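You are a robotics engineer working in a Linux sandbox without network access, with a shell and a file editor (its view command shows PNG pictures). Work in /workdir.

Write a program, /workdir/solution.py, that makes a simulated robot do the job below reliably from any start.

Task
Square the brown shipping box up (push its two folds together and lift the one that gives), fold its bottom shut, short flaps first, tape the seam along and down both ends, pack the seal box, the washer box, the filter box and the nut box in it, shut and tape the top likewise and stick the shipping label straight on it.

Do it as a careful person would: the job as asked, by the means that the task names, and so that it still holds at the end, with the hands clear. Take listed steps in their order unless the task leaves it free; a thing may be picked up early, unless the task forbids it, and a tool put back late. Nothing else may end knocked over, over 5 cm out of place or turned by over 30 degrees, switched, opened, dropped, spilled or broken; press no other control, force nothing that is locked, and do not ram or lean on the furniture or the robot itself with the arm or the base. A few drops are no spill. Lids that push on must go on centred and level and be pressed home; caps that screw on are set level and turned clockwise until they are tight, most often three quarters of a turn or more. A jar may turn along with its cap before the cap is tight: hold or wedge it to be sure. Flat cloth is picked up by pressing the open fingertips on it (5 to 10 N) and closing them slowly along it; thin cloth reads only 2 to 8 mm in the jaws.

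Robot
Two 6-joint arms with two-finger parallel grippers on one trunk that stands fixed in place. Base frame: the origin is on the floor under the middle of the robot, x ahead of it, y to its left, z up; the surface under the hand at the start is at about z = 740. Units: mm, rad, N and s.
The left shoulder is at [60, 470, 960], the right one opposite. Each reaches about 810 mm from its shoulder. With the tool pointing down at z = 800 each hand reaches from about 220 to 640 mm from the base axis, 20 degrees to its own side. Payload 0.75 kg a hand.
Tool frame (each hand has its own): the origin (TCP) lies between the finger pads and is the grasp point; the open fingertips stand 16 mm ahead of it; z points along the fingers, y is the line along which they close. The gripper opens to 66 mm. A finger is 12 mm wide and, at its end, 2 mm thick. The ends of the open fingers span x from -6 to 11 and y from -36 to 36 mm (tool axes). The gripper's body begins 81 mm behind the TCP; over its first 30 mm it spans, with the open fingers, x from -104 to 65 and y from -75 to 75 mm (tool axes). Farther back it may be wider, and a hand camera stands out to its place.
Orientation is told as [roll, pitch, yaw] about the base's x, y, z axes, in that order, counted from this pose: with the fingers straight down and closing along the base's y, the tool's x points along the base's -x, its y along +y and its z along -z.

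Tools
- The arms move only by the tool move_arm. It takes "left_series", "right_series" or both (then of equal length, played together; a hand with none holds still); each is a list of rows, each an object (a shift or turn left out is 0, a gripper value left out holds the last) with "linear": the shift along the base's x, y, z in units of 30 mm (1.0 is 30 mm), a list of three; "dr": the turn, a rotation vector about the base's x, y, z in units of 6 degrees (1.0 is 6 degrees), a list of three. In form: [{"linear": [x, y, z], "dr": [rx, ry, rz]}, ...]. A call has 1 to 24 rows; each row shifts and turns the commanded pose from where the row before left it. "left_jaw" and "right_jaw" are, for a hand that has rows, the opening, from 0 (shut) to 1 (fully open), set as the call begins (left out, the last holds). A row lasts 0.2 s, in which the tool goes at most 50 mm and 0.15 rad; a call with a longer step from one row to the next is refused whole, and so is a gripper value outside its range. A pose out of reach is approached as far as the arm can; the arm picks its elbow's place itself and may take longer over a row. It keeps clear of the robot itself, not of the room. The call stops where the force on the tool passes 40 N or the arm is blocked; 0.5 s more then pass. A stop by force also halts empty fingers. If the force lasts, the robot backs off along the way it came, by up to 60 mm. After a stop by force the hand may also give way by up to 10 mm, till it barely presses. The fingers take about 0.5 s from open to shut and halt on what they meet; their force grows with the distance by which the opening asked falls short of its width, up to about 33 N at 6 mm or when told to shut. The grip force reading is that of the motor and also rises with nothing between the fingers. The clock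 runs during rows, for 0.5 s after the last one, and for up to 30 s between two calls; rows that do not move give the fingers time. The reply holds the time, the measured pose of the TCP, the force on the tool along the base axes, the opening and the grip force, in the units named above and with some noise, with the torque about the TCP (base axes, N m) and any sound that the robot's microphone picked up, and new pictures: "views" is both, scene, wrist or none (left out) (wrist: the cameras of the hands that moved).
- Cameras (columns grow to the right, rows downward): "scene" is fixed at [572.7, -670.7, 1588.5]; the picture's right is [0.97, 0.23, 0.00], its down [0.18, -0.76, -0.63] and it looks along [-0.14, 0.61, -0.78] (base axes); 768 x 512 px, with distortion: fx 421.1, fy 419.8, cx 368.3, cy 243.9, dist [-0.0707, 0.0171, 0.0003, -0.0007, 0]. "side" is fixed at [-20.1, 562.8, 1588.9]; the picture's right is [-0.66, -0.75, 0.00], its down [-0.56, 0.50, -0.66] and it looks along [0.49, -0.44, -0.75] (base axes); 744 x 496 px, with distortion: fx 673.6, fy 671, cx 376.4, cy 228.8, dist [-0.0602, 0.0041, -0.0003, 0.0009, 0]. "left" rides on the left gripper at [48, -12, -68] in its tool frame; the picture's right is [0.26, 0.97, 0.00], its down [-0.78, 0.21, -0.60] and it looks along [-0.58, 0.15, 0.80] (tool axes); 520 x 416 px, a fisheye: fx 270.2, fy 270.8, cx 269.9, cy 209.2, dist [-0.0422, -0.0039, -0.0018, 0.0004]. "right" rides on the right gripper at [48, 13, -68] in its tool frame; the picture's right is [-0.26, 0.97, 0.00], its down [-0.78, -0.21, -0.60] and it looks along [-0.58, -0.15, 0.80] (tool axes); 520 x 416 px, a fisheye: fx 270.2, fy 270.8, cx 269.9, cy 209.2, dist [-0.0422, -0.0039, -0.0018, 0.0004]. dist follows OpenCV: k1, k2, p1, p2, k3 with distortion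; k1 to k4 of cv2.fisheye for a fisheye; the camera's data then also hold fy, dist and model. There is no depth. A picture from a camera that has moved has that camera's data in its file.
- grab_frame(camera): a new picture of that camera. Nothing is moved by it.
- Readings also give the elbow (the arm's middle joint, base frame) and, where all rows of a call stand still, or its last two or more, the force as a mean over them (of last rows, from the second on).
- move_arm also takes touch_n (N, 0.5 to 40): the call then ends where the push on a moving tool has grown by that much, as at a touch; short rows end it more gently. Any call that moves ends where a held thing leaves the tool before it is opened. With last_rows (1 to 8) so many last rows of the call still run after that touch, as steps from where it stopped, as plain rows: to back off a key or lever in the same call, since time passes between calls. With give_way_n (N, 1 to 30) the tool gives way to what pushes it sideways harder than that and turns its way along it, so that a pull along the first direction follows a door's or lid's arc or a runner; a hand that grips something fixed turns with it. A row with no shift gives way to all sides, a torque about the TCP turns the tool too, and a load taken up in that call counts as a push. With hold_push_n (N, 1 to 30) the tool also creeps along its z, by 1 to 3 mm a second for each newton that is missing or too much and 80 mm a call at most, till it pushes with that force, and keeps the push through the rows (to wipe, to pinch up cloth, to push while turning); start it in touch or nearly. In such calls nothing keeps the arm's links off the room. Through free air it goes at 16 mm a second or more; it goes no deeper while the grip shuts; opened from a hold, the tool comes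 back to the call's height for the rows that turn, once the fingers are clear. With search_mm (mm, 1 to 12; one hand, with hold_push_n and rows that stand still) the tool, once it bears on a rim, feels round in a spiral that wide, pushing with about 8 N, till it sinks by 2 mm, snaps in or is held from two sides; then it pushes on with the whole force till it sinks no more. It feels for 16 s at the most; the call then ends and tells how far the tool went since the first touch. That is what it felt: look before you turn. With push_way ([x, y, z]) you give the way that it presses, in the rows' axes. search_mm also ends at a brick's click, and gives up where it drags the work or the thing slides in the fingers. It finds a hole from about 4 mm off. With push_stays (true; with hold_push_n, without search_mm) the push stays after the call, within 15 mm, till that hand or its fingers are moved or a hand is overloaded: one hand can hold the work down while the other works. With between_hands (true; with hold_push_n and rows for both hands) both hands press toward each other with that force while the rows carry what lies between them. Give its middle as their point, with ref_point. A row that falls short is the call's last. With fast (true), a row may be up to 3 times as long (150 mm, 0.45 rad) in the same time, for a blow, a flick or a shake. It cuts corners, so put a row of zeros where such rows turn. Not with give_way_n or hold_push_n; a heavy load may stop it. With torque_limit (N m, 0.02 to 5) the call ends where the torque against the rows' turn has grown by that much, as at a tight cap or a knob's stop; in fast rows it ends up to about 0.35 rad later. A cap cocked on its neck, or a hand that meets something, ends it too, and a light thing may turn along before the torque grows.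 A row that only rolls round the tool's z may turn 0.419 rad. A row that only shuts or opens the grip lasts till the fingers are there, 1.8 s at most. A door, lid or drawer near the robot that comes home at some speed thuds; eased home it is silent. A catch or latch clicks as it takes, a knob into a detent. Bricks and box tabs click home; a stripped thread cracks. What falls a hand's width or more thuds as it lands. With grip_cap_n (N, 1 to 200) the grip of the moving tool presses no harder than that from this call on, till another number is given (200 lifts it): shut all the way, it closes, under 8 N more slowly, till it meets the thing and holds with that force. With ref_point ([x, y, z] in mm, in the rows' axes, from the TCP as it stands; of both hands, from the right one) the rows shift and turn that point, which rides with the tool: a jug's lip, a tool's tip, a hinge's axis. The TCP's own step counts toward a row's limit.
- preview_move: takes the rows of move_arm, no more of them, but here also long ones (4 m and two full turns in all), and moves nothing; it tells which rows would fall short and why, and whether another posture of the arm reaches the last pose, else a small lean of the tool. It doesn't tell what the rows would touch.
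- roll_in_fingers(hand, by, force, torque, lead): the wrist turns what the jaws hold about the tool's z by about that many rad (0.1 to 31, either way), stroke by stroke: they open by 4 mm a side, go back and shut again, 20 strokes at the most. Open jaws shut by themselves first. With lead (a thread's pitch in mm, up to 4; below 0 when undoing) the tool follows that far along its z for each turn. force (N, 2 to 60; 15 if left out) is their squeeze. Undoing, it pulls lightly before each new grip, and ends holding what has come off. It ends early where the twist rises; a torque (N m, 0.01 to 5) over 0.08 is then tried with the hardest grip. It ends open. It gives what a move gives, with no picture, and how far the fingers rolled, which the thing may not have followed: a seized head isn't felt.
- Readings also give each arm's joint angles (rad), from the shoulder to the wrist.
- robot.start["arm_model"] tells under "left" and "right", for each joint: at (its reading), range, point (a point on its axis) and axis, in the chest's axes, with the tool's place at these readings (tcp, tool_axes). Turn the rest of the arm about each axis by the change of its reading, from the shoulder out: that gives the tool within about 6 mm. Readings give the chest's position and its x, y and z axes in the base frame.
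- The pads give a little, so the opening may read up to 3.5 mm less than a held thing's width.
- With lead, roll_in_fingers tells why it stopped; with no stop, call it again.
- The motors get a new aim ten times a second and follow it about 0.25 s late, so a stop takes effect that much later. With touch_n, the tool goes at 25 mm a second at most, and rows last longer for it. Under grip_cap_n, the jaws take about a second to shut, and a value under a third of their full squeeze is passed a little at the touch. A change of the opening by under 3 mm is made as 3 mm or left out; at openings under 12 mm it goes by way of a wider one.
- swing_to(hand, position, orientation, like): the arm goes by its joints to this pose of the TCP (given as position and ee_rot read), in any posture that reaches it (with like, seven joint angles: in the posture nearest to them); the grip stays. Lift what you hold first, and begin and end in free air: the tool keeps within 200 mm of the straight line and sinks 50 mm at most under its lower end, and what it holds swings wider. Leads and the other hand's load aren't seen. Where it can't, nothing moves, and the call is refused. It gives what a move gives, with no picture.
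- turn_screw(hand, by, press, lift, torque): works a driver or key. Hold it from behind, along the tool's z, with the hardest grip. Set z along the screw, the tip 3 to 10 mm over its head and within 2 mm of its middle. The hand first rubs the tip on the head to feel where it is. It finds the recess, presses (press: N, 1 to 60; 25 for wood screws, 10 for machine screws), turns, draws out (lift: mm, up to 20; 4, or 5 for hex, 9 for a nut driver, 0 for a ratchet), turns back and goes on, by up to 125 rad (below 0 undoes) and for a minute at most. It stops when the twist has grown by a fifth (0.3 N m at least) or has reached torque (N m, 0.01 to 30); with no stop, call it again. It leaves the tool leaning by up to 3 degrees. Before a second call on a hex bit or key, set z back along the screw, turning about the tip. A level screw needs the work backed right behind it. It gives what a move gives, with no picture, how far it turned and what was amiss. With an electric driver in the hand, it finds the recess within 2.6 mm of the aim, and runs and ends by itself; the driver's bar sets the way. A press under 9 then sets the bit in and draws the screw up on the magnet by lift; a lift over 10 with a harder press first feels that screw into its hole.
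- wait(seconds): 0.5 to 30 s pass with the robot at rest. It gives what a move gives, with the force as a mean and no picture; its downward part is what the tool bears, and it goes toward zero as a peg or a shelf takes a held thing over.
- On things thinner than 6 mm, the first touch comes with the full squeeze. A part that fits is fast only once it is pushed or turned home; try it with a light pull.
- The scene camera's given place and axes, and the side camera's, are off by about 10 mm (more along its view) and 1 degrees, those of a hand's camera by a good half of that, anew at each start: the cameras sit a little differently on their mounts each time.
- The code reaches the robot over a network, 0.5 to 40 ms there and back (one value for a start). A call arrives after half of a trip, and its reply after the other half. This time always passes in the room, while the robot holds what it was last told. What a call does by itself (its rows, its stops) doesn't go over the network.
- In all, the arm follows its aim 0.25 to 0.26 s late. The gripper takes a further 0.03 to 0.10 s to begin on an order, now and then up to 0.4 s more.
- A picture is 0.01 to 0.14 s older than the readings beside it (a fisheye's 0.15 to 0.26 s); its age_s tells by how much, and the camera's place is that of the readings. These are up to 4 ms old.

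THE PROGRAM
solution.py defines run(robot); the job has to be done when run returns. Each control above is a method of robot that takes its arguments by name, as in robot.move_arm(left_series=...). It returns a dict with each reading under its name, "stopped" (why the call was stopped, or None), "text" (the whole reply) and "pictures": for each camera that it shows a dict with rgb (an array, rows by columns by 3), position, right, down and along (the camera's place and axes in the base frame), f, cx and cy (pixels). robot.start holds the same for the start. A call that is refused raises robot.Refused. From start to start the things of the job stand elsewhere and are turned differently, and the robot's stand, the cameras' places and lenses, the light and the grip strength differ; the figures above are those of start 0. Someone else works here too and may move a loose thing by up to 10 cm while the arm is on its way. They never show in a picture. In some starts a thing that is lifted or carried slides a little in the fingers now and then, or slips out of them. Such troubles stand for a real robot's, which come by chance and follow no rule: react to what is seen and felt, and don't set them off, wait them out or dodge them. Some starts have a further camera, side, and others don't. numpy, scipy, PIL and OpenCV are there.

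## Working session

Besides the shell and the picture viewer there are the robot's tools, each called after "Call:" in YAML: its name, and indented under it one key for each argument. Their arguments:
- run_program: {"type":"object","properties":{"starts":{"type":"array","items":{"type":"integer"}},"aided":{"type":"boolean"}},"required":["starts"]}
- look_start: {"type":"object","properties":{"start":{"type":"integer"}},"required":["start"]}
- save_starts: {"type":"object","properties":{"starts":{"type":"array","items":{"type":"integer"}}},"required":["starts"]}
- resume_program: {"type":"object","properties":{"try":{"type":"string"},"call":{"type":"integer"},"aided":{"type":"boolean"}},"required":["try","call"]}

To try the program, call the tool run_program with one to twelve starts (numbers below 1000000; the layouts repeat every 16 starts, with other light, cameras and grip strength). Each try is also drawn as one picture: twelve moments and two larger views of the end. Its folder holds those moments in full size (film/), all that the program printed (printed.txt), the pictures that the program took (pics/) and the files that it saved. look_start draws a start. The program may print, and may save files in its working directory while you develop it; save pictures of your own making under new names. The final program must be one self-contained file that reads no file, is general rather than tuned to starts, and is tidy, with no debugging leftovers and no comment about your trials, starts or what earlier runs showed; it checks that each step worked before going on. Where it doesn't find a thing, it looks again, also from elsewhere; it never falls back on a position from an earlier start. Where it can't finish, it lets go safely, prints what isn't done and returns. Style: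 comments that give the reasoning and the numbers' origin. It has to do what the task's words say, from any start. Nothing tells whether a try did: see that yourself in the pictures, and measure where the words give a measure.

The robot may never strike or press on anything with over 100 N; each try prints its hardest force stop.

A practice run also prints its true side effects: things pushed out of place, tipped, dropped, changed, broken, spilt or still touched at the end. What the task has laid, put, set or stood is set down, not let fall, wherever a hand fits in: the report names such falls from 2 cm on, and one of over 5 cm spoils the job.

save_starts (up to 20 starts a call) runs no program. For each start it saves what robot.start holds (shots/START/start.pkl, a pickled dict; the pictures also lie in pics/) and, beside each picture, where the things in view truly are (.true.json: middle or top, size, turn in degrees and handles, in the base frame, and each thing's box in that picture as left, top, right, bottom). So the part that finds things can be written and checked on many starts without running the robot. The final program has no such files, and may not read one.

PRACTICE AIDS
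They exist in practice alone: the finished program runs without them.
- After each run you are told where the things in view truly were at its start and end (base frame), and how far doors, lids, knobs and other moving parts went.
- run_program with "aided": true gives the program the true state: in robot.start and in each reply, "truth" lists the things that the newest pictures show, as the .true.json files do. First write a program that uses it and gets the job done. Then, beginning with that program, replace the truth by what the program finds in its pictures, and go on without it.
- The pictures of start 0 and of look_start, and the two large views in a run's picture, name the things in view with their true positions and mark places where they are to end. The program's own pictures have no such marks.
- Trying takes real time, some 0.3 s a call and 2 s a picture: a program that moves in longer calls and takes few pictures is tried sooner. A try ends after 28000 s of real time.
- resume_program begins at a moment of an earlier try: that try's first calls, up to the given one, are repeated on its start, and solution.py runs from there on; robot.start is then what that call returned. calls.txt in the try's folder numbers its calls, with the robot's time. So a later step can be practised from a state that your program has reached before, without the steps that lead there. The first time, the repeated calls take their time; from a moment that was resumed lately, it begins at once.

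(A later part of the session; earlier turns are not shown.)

View /workdir/tmp/v0.png

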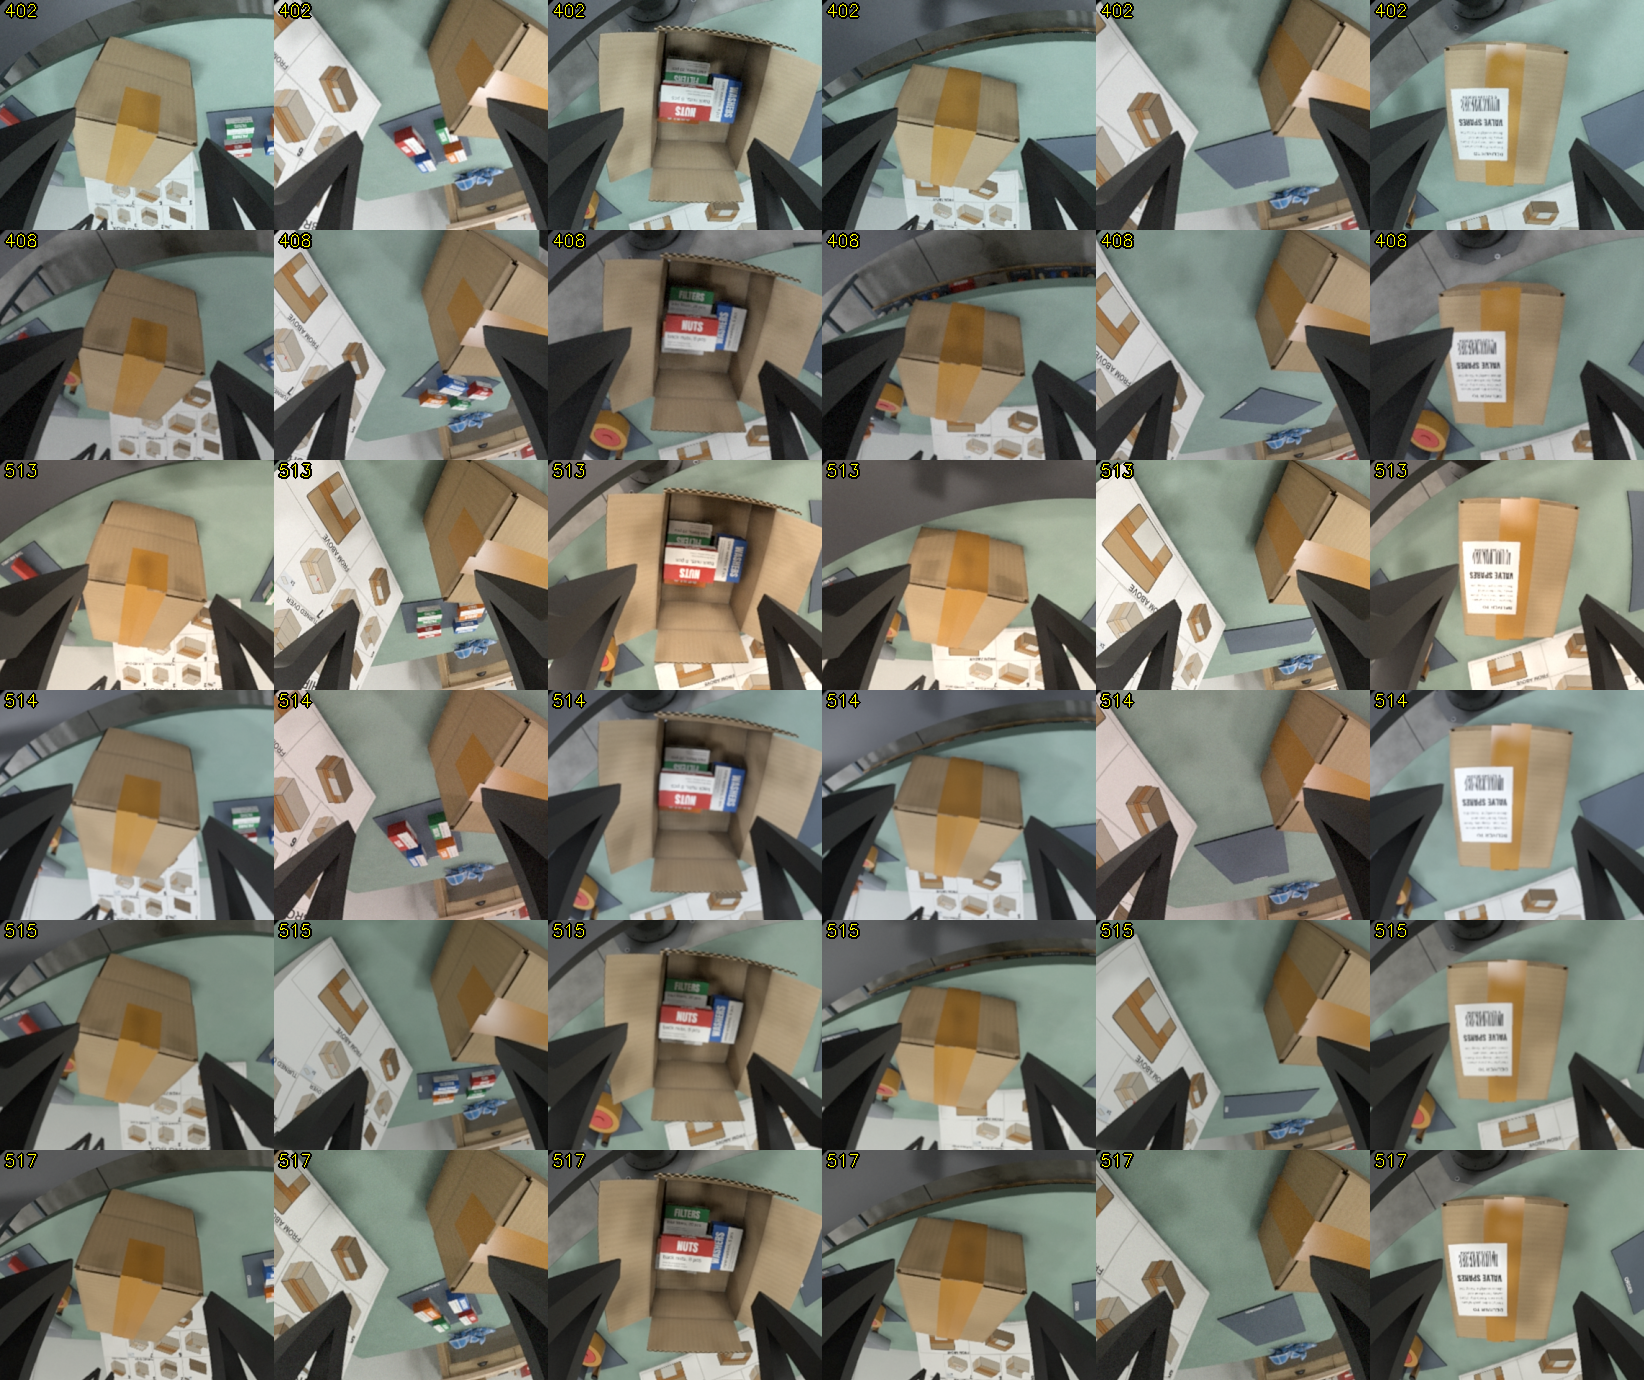

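View /workdir/tmp/v6.png

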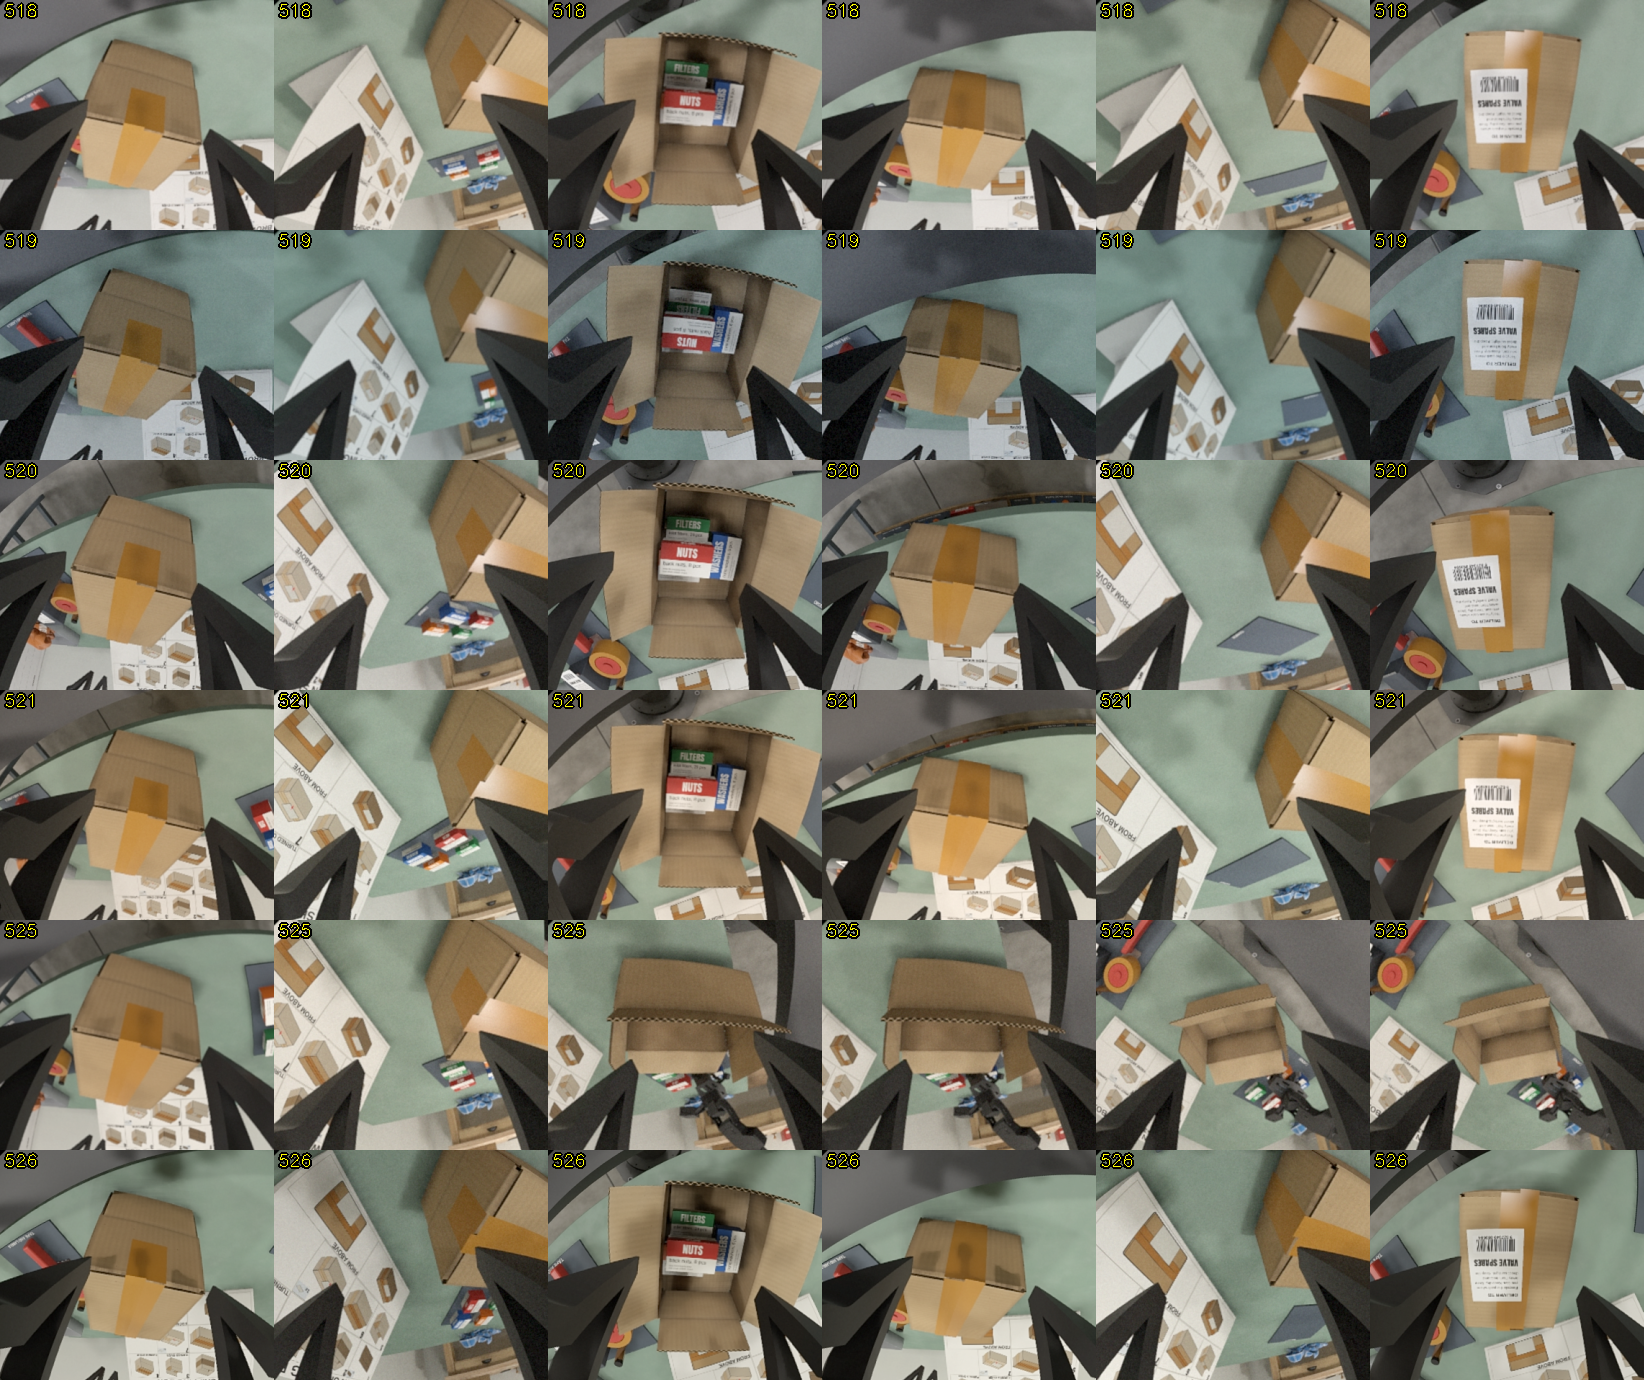

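```bash
cd /workdir && cat src/motion.py | sed -n 1,260p
```

```text
from contextlib import suppress
from shapes import *

# ---- Moving the arms ----

HANDS = ('left', 'right')
# How far each joint trails its command through friction (rad).
PLAY = vec(0.004, 0.010, 0.010, 0.003, 0.004, 0.003)
# The joints' stiffness (N m/rad), from how far each gives under a known load.
STIFFNESS = vec(80, 175, 220, 35, 150, 10)
# The middle of the fingertips, which stand 16 mm ahead of the TCP.
TIP = vec(2, 0, 16)
# Where each hand's camera is meant to sit, from the robot's description.
MOUNT = {hand: Pose([47.6, -12.5 * s, -68.5], Rotation.from_matrix(np.column_stack(
    [[0.255 * s, 0.967, 0], [-0.776, 0.205 * s, -0.596], [-0.577, 0.151 * s, 0.803]])).as_matrix())
    for hand, s in SIDE.items()}


def capped(v, limit):
    return v * min(1.0, limit / (np.linalg.norm(v) + 1e-9))


def tip_pose(point, R, local=(3, 0, 16)):
    return Pose(np.asarray(point, float) - R @ vec(*local), R)


def nudged(hand, pose, q, change):
    """The pose after a small change of the joint angles q."""
    shift = jacobian(hand, q) @ change
    return Pose(pose.p + 1000 * shift[:3], from_rotvec(shift[3:]) @ pose.R)


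def within_reach(hand, pose, spare=20.0):
    """The pose, drawn in towards the shoulder until the arm has so much reach to spare."""
    short = max(0, spare - joints_for(hand, pose)[1])
    return pose.shifted(short * unit(SHOULDER[hand] - pose @ vec(0, 0, -HAND)))


class Snag(Exception):
    """A move that was stopped by a force or a lost grip, or that did not have its effect. Each one is reported,
    also where the step is then done again."""

    def __init__(self, why):
        super().__init__(why)
        print('Snag: %s.' % why)


class Rig:
    """The robot, commanded by poses. move_arm takes steps, so `aim` keeps where each hand is meant to be; `anchor`
    sets it to where the hand is, whereby the next move also makes up for the arm's sag."""

    def __init__(self, robot):
        self.robot = robot
        self.reply = robot.start
        self.offsets = {h: np.zeros(6) for h in HANDS}
        self.mount = dict(MOUNT)
        self.slack = (10.0, 3.0)
        self.cast = {h: np.zeros(2) for h in HANDS}
        self.aim = {h: self.pose(h) for h in HANDS}
        self.lead = {h: np.zeros(6) for h in HANDS}
        self.views = []

    def pose(self, hand):
        R = Rotation.from_euler('xyz', self.reply[hand + '_ee_rot']).as_matrix() @ TOOL_DOWN
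        return nudged(hand, Pose(self.reply[hand + '_position'], R), self.joints(hand), self.offsets[hand])

    def width(self, hand):
        return self.reply[hand + '_gripper_width']

    def heard(self, sound):
        return any(line.startswith('heard') and sound in line for line in self.reply['text'].splitlines())

    def joints(self, hand):
        return np.delete(self.reply[hand + '_joint angles'], 2)

    def solve(self, hand, pose):
        return joints_for(hand, pose, np.sign(self.joints(hand)[4]))[0]

    def loaded(self, hand, pose, *loads):
        """What to command for the soft arm to stand at `pose` while it exerts (force, point of the tool) pairs."""
        q = self.solve(hand, pose)
        at, axes, points = forward(hand, q)
        torque = sum(np.cross(axes, at @ point - points) @ force / 1000 for force, point in loads)
        bent = forward(hand, q + torque / STIFFNESS)[0]
        return Pose(pose.p + bent.p - at.p, bent.R)

    def anchor(self, *hands):
        for hand in hands:
            self.aim[hand] = self.pose(hand)

    def _rows(self, hand, path):
        def command(pose, q, lead):
            return nudged(hand, pose, q, PLAY * lead - self.offsets[hand])

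        q, lead = self.solve(hand, self.aim[hand]), self.lead[hand]
        at, rows = command(self.aim[hand], q, lead), []
        for pose in path:
            q_next = self.solve(hand, pose)
            lead, q = np.clip(lead + wrap(q_next - q) / 0.003, -1, 1), q_next
            to = command(pose, q, lead)
            step, spin = to.p - at.p, rotvec(to.R @ at.R.T)
            # A row may go 50 mm and 0.15 rad, and is given in units of 30 mm and 6 degrees.
            step *= min(1, 49.5 / (np.linalg.norm(step) + 1e-9))
            spin *= min(1, 0.149 / (np.linalg.norm(spin) + 1e-9))
            rows.append({'linear': (step / 30).tolist(), 'dr': (np.degrees(spin) / 6).tolist()})
            at = Pose(at.p + step, from_rotvec(spin) @ at.R)
        self.aim[hand], self.lead[hand] = path[-1], lead
        return rows

    def play(self, paths, jaws=None, **options):
        """Runs lists of poses, one a row, in calls of 24 rows at most."""
        count = max(len(p) for p in paths.values())
        paths = {h: list(p) + [p[-1]] * (count - len(p)) for h, p in paths.items()}
        for first in range(0, count, 24):
            args = dict(options)
            for hand, path in paths.items():
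                args[hand + '_series'] = self._rows(hand, path[first:first + 24])
                if jaws and hand in jaws:
                    args[hand + '_jaw'] = float(np.clip(jaws[hand] / 66, 0, 1))
            self.reply = self.robot.move_arm(**args)
            if self.reply['stopped']:
                # A stop also ends whatever press the other hand was keeping up.
                self.lead = {h: np.zeros(6) for h in HANDS}
                self.anchor(*HANDS)
                raise Snag(self.reply['stopped'])
            short = [h for h in paths if any(key.startswith(h + ' hand') and 'reach' in key for key in self.reply)]
            self.anchor(*short)

    def move(self, left=None, right=None, step=30.0, jaws=None, rest=0, **options):
        """Straight moves through the given poses (one or a list a hand), both hands in step."""
        ways = {h: ([w] if isinstance(w, Pose) else list(w)) for h, w in zip(HANDS, (left, right)) if w is not None}
        for h in (jaws or {}):
            ways.setdefault(h, [self.aim[h]])
        paths = {h: [] for h in ways}
        at = {h: self.aim[h] for h in ways}
        for k in range(max(len(w) for w in ways.values())):
            to = {h: w[min(k, len(w) - 1)] for h, w in ways.items()}
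            n = max(max(np.linalg.norm(to[h].p - at[h].p) / step,
                        np.linalg.norm(rotvec(to[h].R @ at[h].R.T)) / min(0.12, step / 150)) for h in ways)
            n = max(1, int(np.ceil(n - 1e-6)))
            for h in ways:
                paths[h] += [at[h].towards(to[h], (i + 1) / n) for i in range(n)]
            at = to
        for h in ways:
            paths[h] += [at[h]] * rest
        self.play(paths, jaws, **options)

    def travel(self, left=None, right=None, jaws=None, **options):
        """A move through free air with the joints turning evenly, which keeps the wrists from stretching straight.
        On the way to a pose at its full stretch the arm stalls far short of it, so such poses are drawn in."""
        ways = {h: ([w] if isinstance(w, Pose) else list(w)) for h, w in zip(HANDS, (left, right)) if w is not None}
        paths = {}
        for hand, way in ways.items():
            q = [self.solve(hand, self.aim[hand])] + [self.solve(hand, within_reach(hand, pose)) for pose in way]
            path = []
            for a, b in zip(q, q[1:]):
                fine = [forward(hand, a + (b - a) * s)[0] for s in np.linspace(0, 1, 9)]
                need = max(max(np.linalg.norm(v.p - u.p) / 42, np.linalg.norm(rotvec(v.R @ u.R.T)) / 0.13)
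                           for u, v in zip(fine, fine[1:]))
                n = max(1, int(np.ceil(max(8 * need, np.abs(b - a).max() / 0.2))))
                path += [forward(hand, a + (b - a) * (i + 1) / n)[0] for i in range(n)]
            paths[hand] = path
        self.play(paths, jaws, **options)

    def rise(self, height, *hands):
        """Straight up, for those of the hands whose fingertips are lower."""
        low = {h: self.aim[h].shifted((height - self.aim[h].p[2]) * Z) for h in hands if self.aim[h].p[2] < height - 5}
        if low:
            with suppress(Snag):
                self.move(**low)

    def reach(self, left=None, right=None, within=2.5, **options):
        """A move through free air, made good from the readings until the hands stand where they should."""
        goals = {h: (w if isinstance(w, Pose) else w[-1]) for h, w in zip(HANDS, (left, right)) if w is not None}
        self.move(left, right, **options)
        for _ in range(3):
            self.anchor(*goals)
            off = {h: g for h, g in goals.items() if np.linalg.norm(self.pose(h).p - g.p) > within
                   or np.linalg.norm(rotvec(self.pose(h).R @ g.R.T)) > within / 100}
            if not off:
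                break
            self.move(**off, step=10)
        self.anchor(*goals)
        if any(np.linalg.norm(self.pose(h).p - g.p) > 15 for h, g in goals.items()):
            raise Snag('a hand does not get to its place')

    def wait(self, seconds):
        self.reply = self.robot.wait(seconds=seconds)

    def look(self, *hands):
        """Pictures from the hands' cameras. These are up to 0.26 s old, so the arms first rest for longer than that."""
        self.wait(0.5)
        views = [View(self.robot.grab_frame(camera=h)['pictures'][h], self.slack, self.cast[h]) for h in hands]
        for hand, view in zip(hands, views):
            view.pose = self.pose(hand) @ self.mount[hand]
        self.views = views
        return views

    def compliance(self, hand, pose, point=TIP):
        """How far (mm) a point of the tool gives for each newton on it."""
        at, axes, points = forward(hand, self.solve(hand, pose))
        J = np.cross(axes, at @ point - points).T
        return J @ (J / STIFFNESS).T / 1000

    def push(self, paths, forces, limit=18.0, gain=0.6, step=8.0, every=2):
        """Leads the fingertips along paths against a load. The expected forces are fed forward, and what the
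        tips still lag behind is turned into more force, up to `limit` newtons."""
        trim = {h: np.zeros(3) for h in paths}
        count = len(next(iter(paths.values())))
        for first in range(0, count, every):
            ways = {}
            for h in paths:
                ways[h] = []
                for pose, force in list(zip(paths[h], forces[h]))[first:first + every]:
                    ways[h].append(self.loaded(h, pose, (capped(force + trim[h], limit), TIP)))
            self.move(**ways, step=step)
            for h in paths:
                k = min(first + every, count) - 1
                lag = paths[h][k] @ TIP - self.pose(h) @ TIP
                # Joint friction takes up about 3 mm, which is no sign of a missing force.
                more = np.linalg.solve(self.compliance(h, paths[h][k]) + np.eye(3), lag)
                trim[h] = capped(forces[h][k] + trim[h] + gain * more, limit) - forces[h][k]
```

```bash
cd /workdir && cat src/closing.py && cat src/turning.py && grep -n "sight(\|see_box(\|see_gun(\|see_lying_box(" src/*.py
```

```text
from squaring import *

# ---- Folding the flaps ----

# The hinges' middles in the axes of the top. The short flaps are creased 4 mm lower, to lie under the long ones.
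LONG_HINGE, SHORT_HINGE = vec(0, 76.75, -1.75), vec(111.75, 0, -5.75)
# The long flaps are worked a little off the middle, towards the left arm, which has less reach to spare.
ALONG = -20.0


def hinge_of(out):
    return (out + Z) * (SHORT_HINGE if out[0] else LONG_HINGE)


def flap_axes(out, angle):
    """Direction from hinge to edge, and outer normal, of a flap folded inward by `angle` (axes of the top)."""
    a = np.radians(angle)
    return np.cos(a) * Z - np.sin(a) * out, np.cos(a) * out + np.sin(a) * Z


def short_pose(hand, angle):
    """Shut fingertips on the outer face of the short flap on that hand's side. Both hands lean 15 degrees towards the
    right shoulder, which lifts the bulky end of the camera mount over the upright long flaps and spares the right arm's
    reach; the tips go 24 mm the other way, so that the grippers' racks pass between the long flaps."""
    if hand == 'left':
        R = turn(X, 15) @ hand_axes(0, np.interp(angle, [90, 150], [66, 82]), -90)
    else:
        R = turn(X, np.interp(angle, [20, 60], [25, 15])) @ hand_axes(180, np.interp(angle, [90, 150], [82, 86]), 90)
    out = -SIDE[hand] * X
    up, normal = flap_axes(out, angle)
    radius = np.interp(angle, [0, 50], [58, 46])
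    return touching(hinge_of(out) + radius * up + BOARD / 2 * normal + 24 * Y, normal, R)


def long_pose(hand, angle):
    """Shut fingertips on the outer face of the long flap on that hand's side."""
    out = SIDE[hand] * Y
    R = hand_axes(5, 61) if hand == 'left' else hand_axes(95, 56)
    up, normal = flap_axes(out, angle)
    radius = np.interp(angle, [30, 90], [62, 48])
    return touching(hinge_of(out) + ALONG * X + radius * up + BOARD / 2 * normal, normal, R)


def pinch_pose(hand, angle):
    """The hand astride the long flap on its side."""
    dip = np.interp(angle, [-25, -10], [55, 68]) if hand == 'left' else 85
    upright = Pose([ALONG - 3, SIDE[hand] * 76.75, 50], hand_axes(0, dip))
    return upright.turned(turn(X, SIDE[hand] * angle), hinge_of(SIDE[hand] * Y))


def back_stop(gap):
    """The right fingertips before the near wall, just under its top, where the wall is stiff."""
    return touching(vec(ALONG, -HALF_W - gap, -16), -Y, hand_axes(90, 57))


def crease_force(angle, rest, full):
    """A crease is elastic over the first 45 degrees and then yields at about the same moment."""
    return full * np.clip((angle - rest) / 35, 0, 1)


def above(top, pose):
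    """The pose lifted until the fingertips clear the upright flaps."""
    return pose.shifted(max(0, top.p[2] + 115 - pose.p[2]) * Z)


def fold_short_flaps(job):
    """A crease keeps two thirds of a fold that is held for some seconds, so 152 degrees leave the flaps level."""
    rig, top, rests = job.rig, job.box.top, {'left': job.box.left, 'right': job.box.right}
    start = {h: top @ short_pose(h, rests[h] - 16) for h in HANDS}
    rig.travel(**{h: above(top, p) for h, p in start.items()}, jaws={h: 0 for h in HANDS})
    rig.reach(**{h: p.shifted(35 * Z) for h, p in start.items()})
    rig.reach(**start, step=12)
    angles = {h: np.r_[np.linspace(rests[h] - 4, 152, 14), 152, 152] for h in HANDS}
    paths = {h: [top @ short_pose(h, a) for a in angles[h]] for h in HANDS}
    forces = {h: [-top.R @ flap_axes(-SIDE[h] * X, a)[1] * crease_force(a, rests[h], 7) for a in angles[h]] for h in HANDS}
    rig.push(paths, forces, limit=15)
    rig.note('deep')
    rig.wait(6)
    rig.move(**{h: [top @ short_pose(h, 120), top @ short_pose(h, 90), above(top, top @ short_pose(h, 90))]
                for h in HANDS}, step=15)


def pinch_flap(rig, hand, top, angle):
    pose = top @ pinch_pose(hand, angle)
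    clear = pose.shifted(55 * top.R @ flap_axes(SIDE[hand] * Y, angle)[0])
    rig.travel(**{hand: above(top, clear)}, jaws={hand: 44})
    rig.reach(**{hand: clear})
    rig.reach(**{hand: pose}, step=15)
    rig.move(jaws={hand: 0}, rest=3, grip_cap_n=200)
    if rig.width(hand) < 1:
        raise Snag('the flap is not between the fingers')


def leave_flap(rig, hand, top, angle):
    rig.move(jaws={hand: 40}, rest=2)
    rig.anchor(hand)
    clear = rig.aim[hand].shifted(55 * top.R @ flap_axes(SIDE[hand] * Y, angle)[0])
    rig.move(**{hand: [clear, above(top, clear)]}, step=20)


def off_spot(box, spot, distance, angle):
    return any(np.greater(apart(box.top, level([*spot, box.top.p[2]], SPOT_YAW)), (distance, angle)))


def drag_box(job, spot):
    """By the far flap, or by the near one if the box stands out of the left hand's reach."""
    rig, box = job.rig, job.box
    goal = level([*spot, box.top.p[2]], SPOT_YAW)
    near = joints_for('left', (box.top @ pinch_pose('left', box.far)).shifted(55 * Z))[1] > 0
    hand, other, angle = ('left', 'right', box.far) if near else ('right', 'left', box.near)
    park(rig, other)
    pinch_flap(rig, hand, box.top, angle)
    rig.reach(**{hand: goal @ pinch_pose(hand, angle)}, step=10)
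    leave_flap(rig, hand, goal, angle)
    box.top = goal


def drag_to_spot(job):
    drag_box(job, job.spot)


def fold_near_flap(job):
    """The left hand holds the far flap. It gives by a centimetre, and the box with it, so the right hand follows."""
    rig, top, rest = job.rig, job.box.top, job.box.near
    pinch_flap(rig, 'left', top, job.box.far)
    hold, across = rig.pose('left'), top.R[:, 1]
    start = top @ long_pose('right', rest - 14)
    beside = start.shifted(-across * np.interp(rest, [-30, 0], [30, 5]))
    rig.travel(right=above(top, beside), jaws={'right': 0})
    rig.reach(right=[beside, start], step=20)
    angle, shift = rest - 8, 0.0
    for _ in range(16):
        to = min(90, angle + 15)
        force = -top.R @ flap_axes(-Y, to)[1] * crease_force(to, rest, 9)
        rig.move(right=rig.loaded('right', (top @ long_pose('right', to)).shifted(shift * across), (force, TIP)),
                 left=rig.loaded('left', hold, (-across * (force @ across), np.zeros(3))), step=8)
        shift = (rig.pose('left').p - hold.p) @ across
        _, y, z = top.inv() @ (rig.pose('right') @ TIP) - hinge_of(-Y) - shift * Y
        angle = np.degrees(np.arctan2(y, z) + np.arcsin(min(1, 6 / np.hypot(y, z))))
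        if to == 90:
            break
    rig.note('near down')
    rig.wait(2)
    rig.move(right=[(top @ long_pose('right', a)).shifted(shift * across) for a in (70, 45, 20)]
             + [(top @ back_stop(30)).shifted(70 * Z)], left=hold, step=15)
    leave_flap(rig, 'left', top, job.box.far)


def fold_far_flap(job):
    """The right hand, which is stiff that way, backs the near wall."""
    rig, top, rest = job.rig, job.box.top, job.box.far
    start = top @ long_pose('left', rest - 16)
    beside = start.shifted(top.R[:, 1] * np.interp(rest, [-30, 0], [25, 5]))
    rig.travel(left=above(top, beside), right=above(top, top @ back_stop(25)), jaws={'left': 0, 'right': 60})
    rig.reach(left=[beside, start], right=[(top @ back_stop(25)).shifted(30 * Z), top @ back_stop(15)], step=20)
    rig.move(right=top @ back_stop(-3), step=6)
    angles = np.r_[np.arange(rest - 4, 85, 11), 90, 90, 90]
    rig.push({'left': [top @ long_pose('left', a) for a in angles]},
             {'left': [-top.R @ flap_axes(Y, a)[1] * crease_force(a, rest, 8) for a in angles]}, limit=15, every=1)
    rig.note('far down')
    rig.wait(2)
    rig.move(left=[top @ long_pose('left', a) for a in (75, 55, 35)] + [(top @ long_pose('left', 25)).shifted(40 * Z)], step=15)
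    rig.move(right=(top @ back_stop(50)).shifted(70 * Z))


def fold_flaps(job):
    """Short flaps first. The long ones spring back to about 50 degrees, from where one hand can press both down."""
    for _ in range(12):
        box = job.box
        expected = box.flaps.copy()
        if off_spot(box, job.spot, 14, 5) and max(box.near, box.far) < 20:
            step = drag_to_spot
        elif min(box.left, box.right) < 78 and max(box.near, box.far) < 20:
            step, expected[:2] = fold_short_flaps, 90
        elif box.near < 38:
            step, expected[2] = fold_near_flap, 50
        elif box.far < 38:
            step, expected[3] = fold_far_flap, 50
        else:
            return
        job.rig.note('-- ' + step.__name__, '')
        try:
            step(job)
        except Snag:
            withdraw(job.rig, box.top.p[2] + 115)
        see_box(job, expected)
    raise Trouble('the flaps could not be folded')
from taping import *

# ---- Turning the box over and opening it wide ----

# Here the left hand reaches the box's floor upright.
PACKING_SPOT = vec(385, 25)
# By the panels' areas the centre of weight lies 11 mm from the middle, towards the open end. Held there, the box turns
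# with the fingertips; a centimetre off, its weight would swing it round.
PIVOT = 12.0
# The pivot's height over the table with the box on its flaps, on its end and on its bottom.
PIVOT_HEIGHTS = (127 - PIVOT, HALF_L, HALF_H + PIVOT)


def resting_box(corner):
    """Values: x and y of the pivot, yaw, and the number of quarter turns made from bottom up."""
    body = box_slabs(vec(corner), np.full((1, 4), 90.0), np.zeros((1, 4)))
    body.p = body.p + PIVOT * Z
    return lambda v: body.moved(np.column_stack([v[:, :2], TABLE + np.interp(v[:, 3], range(3), PIVOT_HEIGHTS)]),
                                turns(Z, v[:, 2]) @ turns(-Y, 90 * v[:, 3]))


def pivot_pose(hand, done, share, gap=0.0):
    """Shut fingertips on a long wall (level axes at the pivot), rolled with the box through a share of the quarter turn
    that follows `done` others. The hands lean just enough to keep the grippers above the table and the small boxes;
    leaning more, the tips lose their hold. The right hand begins its second turn 35 degrees ahead, since at a roll of
    about 180 degrees its camera mount hangs as low as the handle of the tape gun."""
    quarters = done + share
    if hand == 'left':
        R = hand_axes(-84, 26 + quarters, 130 + 95 * quarters)
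    else:
        R = hand_axes(102, 12.5 + quarters, 252 - 93 * quarters - 35 * done)
    return tip_pose(SIDE[hand] * (HALF_W + 1 + gap) * Y, R, TIP)


def quarter_turn(rig, state, goal):
    """Both hands pinch the box between their fingertips, lift it, roll it a quarter turn and set it down. One pinch
    does not last through half a turn."""
    done = round(state[3])
    start, end = (level([*v[:2], TABLE + PIVOT_HEIGHTS[round(v[3])]], v[2]) for v in (state, goal))
    trim = {h: np.zeros(3) for h in HANDS}

    def on_the_way(share):
        # The corners sweep 161 mm round the pivot at the open end and 131 mm at the other, and pass 2 cm over the table.
        height = np.interp(4 * share, range(5), ((150, 178, 178, 165, 130), (135, 150, 150, 135, 95))[done])
        return Pose([*start.towards(end, share).p[:2], TABLE + height], start.towards(end, min(1, 2 * share)).R), share

    def carry(frames, step):
        frame, share = frames[-1]
        across = frame.R[:, 1]
        rig.move(**{h: [rig.loaded(h, f @ pivot_pose(h, done, s), (-SIDE[h] * 11 * across, TIP)).shifted(trim[h])
                        for f, s in frames] for h in HANDS}, step=step)
        lag = {h: frame @ pivot_pose(h, done, share) @ TIP - rig.pose(h) @ TIP for h in HANDS}
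        rig.note('s %.2f' % share, frame.R.T @ lag['left'], frame.R.T @ lag['right'], rig.rolled(frame))
        if (lag['left'] - lag['right']) @ across > 15:
            raise Snag('the box is not between the fingertips')
        for h in HANDS:
            trim[h] += 0.6 * (lag[h] + across * ((sum(lag.values()) / 2 - lag[h]) @ across))

    rig.travel(left=(start @ pivot_pose('left', done, 0, 50)).shifted(120 * Z),
               right=(start @ pivot_pose('right', done, 0, 60)).shifted(170 * Z), jaws={h: 0 for h in HANDS})
    rig.move(**{h: (start @ pivot_pose(h, done, 0, 28)).shifted(15 * Z) for h in HANDS})
    rig.reach(**{h: start @ pivot_pose(h, done, 0, 6) for h in HANDS}, within=2)
    carry([(start, 0)], 6)
    for first, last in ((0, 0), (0, 0.5), (0.5, 0.75), (0.75, 1)):
        carry([on_the_way(s) for s in np.linspace(first, last, 5)[1:]], 12)
    carry([(end, 1)], 6)
    rig.move(**{h: (end @ pivot_pose(h, done, 1, 18)).shifted(12 * Z) for h in HANDS}, step=6)
    rig.move(**{h: (end @ pivot_pose(h, done, 1, 45)).shifted(70 * Z) for h in HANDS})


def see_turned(rig, corner, guesses):
    """Either way up the box has the same outline; the tape tells which side is on top."""
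    def examine(views):
        paints = [view.cardboard() for view in views]
        return locate(views, paints, resting_box(corner), guesses, [25, 25, 8, 0], [130, 130, 35, 0])

    rig.rise(TABLE + 2 * HALF_L + 50, *HANDS)
    state = sight(rig, HANDS, vec(*guesses[0][:2], TABLE + 150), examine, 'the box').x
    if state[3] != 1:
        state[3] = 0 if taped(rig.views, level([*state[:2], TABLE + 127 + HALF_H], state[2]), SEAM).mean() > 0.5 else 2
    return state


def turn_over(job):
    rig, box = job.rig, job.box
    state = vec(*box.top.p[:2], azimuth_of(box.top.R[:, 0]), 0)
    # On its end the box stands 15 mm nearer, which keeps its flaps off the instruction board.
    goals = vec(*(job.spot + PACKING_SPOT) / 2 - [15, 0], SPOT_YAW, 1), vec(*PACKING_SPOT, SPOT_YAW, 2)
    for _ in range(6):
        goal = goals[round(state[3])]
        try:
            quarter_turn(rig, state, goal)
        except Snag:
            withdraw(rig, TABLE + 2 * HALF_L + 50)
        state = see_turned(rig, box.corner, [goal, state])
        if state[3] == 2:
            job.box = Box(level([*state[:2], TABLE + 2 * HALF_H], state[2]), 180 - box.corner, np.zeros(4), 90)
            return
    raise Trouble('the box could not be turned over')


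def inner_pose(hand, angle):
    """Shut fingertips on the inner face of the long flap on that hand's side."""
    out = SIDE[hand] * Y
    up, normal = flap_axes(out, angle)
    R = hand_axes(-3, 58) if hand == 'left' else hand_axes(92, 62)
    return touching(hinge_of(out) + 58 * up - BOARD / 2 * normal, -normal, R)


def splay_flaps(job):
    """Both long flaps are pushed outward at once, so the box stays where it is. From 80 degrees they return to 45."""
    rig, top, rests = job.rig, job.box.top, {'left': job.box.far, 'right': job.box.near}
    start = {h: top @ inner_pose(h, min(rests[h], 0) + 12) for h in HANDS}
    rig.travel(**{h: above(top, p).shifted(SIDE[h] * 20 * top.R[:, 1]) for h, p in start.items()}, jaws={h: 0 for h in HANDS})
    rig.reach(**{h: p.shifted(40 * Z) for h, p in start.items()})
    rig.reach(**start, step=10)
    rig.move(**{h: [rig.loaded(h, top @ inner_pose(h, a), (top.R @ flap_axes(SIDE[h] * Y, a)[1]
                                                         * crease_force(5 - a, -rests[h], 8), TIP))
                    for a in np.linspace(min(rests[h], 0) + 5, -80, 12)] for h in HANDS}, step=8)
    rig.note('splayed')
    rig.wait(2)
    rig.move(**{h: [top @ inner_pose(h, a) for a in (-70, -50, -30)] + [(top @ inner_pose(h, -10)).shifted(60 * Z)]
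                for h in HANDS}, step=12)


def open_wide(job):
    """The left hand only gets down into the box if that stands near it, with the long flaps spread."""
    for _ in range(6):
        astray = off_spot(job.box, PACKING_SPOT, 25, 8)
        if not astray and max(job.box.near, job.box.far) < -32:
            return
        try:
            if astray:
                drag_box(job, PACKING_SPOT)
            else:
                splay_flaps(job)
        except Snag:
            withdraw(job.rig, job.box.top.p[2] + 115)
        see_box(job, job.box.flaps if astray else [0, 0, -45, -45])
    raise Trouble('the box could not be made ready for packing')
src/closing.py:186:        see_box(job, expected)
src/labelling.py:23:    see_box(job)
src/labelling.py:30:    label = sight(rig, ['right'], centre, lambda views: fit_label(views[0], centre, 160, range(-40, 41, 8)),
src/labelling.py:96:    rig, top = job.rig, see_box(job).top
src/packing.py:108:    box = see_box(job, hands=['right'])
src/packing.py:141:        top = see_box(job).top
src/seeing.py:39:def sight(rig, hands, target, examine, what, distance=370, dip=72):
src/seeing.py:57:    return sight(rig, HANDS, vec(440, 0, TABLE), examine, 'the flat box', 420).x
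src/seeing.py:66:def see_lying_box(rig, guess, hands=HANDS):
src/seeing.py:67:    return sight(rig, hands, flat_middle(guess), lambda views: fit_lying_box(views, guess), 'the lying box', 400).x
src/seeing.py:95:def see_gun(rig, guess, distance):
src/seeing.py:96:    fit = sight(rig, ['right'], guess @ GUN_MIDDLE, lambda views: fit_gun(views, guess)[0], 'the tape gun', distance, 78)
src/seeing.py:168:def see_box(job, *states, hands=HANDS):
src/seeing.py:172:    x = sight(rig, hands, box.top.p, lambda views: fit_box(views, box, states), 'the box').x
src/squaring.py:21:    job.gun = job.idle = see_gun(rig, Pose([590, -380, TABLE + 35]), 400)
src/squaring.py:54:        job.lying = see_lying_box(job.rig, job.lying)
src/squaring.py:60:    job.lying = see_lying_box(job.rig, job.lying)
src/squaring.py:186:    job.lying = see_lying_box(job.rig, job.lying, hands)
src/squaring.py:263:            return see_box(job)
src/taping.py:42:    if np.any(np.greater(apart(see_box(job, SHUT, hands=['right']).top, top), (12, 4))):
src/taping.py:51:        see_box(job, SPRUNG)
src/taping.py:99:        job.gun = see_gun(job.rig, job.gun, 300)
src/taping.py:238:            job.gun = see_gun(rig, job.gun, 300)
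src/taping.py:271:    rig, top = job.rig, see_box(job, SHUT, SPRUNG).top
src/turning.py:78:    state = sight(rig, HANDS, vec(*guesses[0][:2], TABLE + 150), examine, 'the box').x
src/turning.py:139:        see_box(job, job.box.flaps if astray else [0, 0, -45, -45])
```

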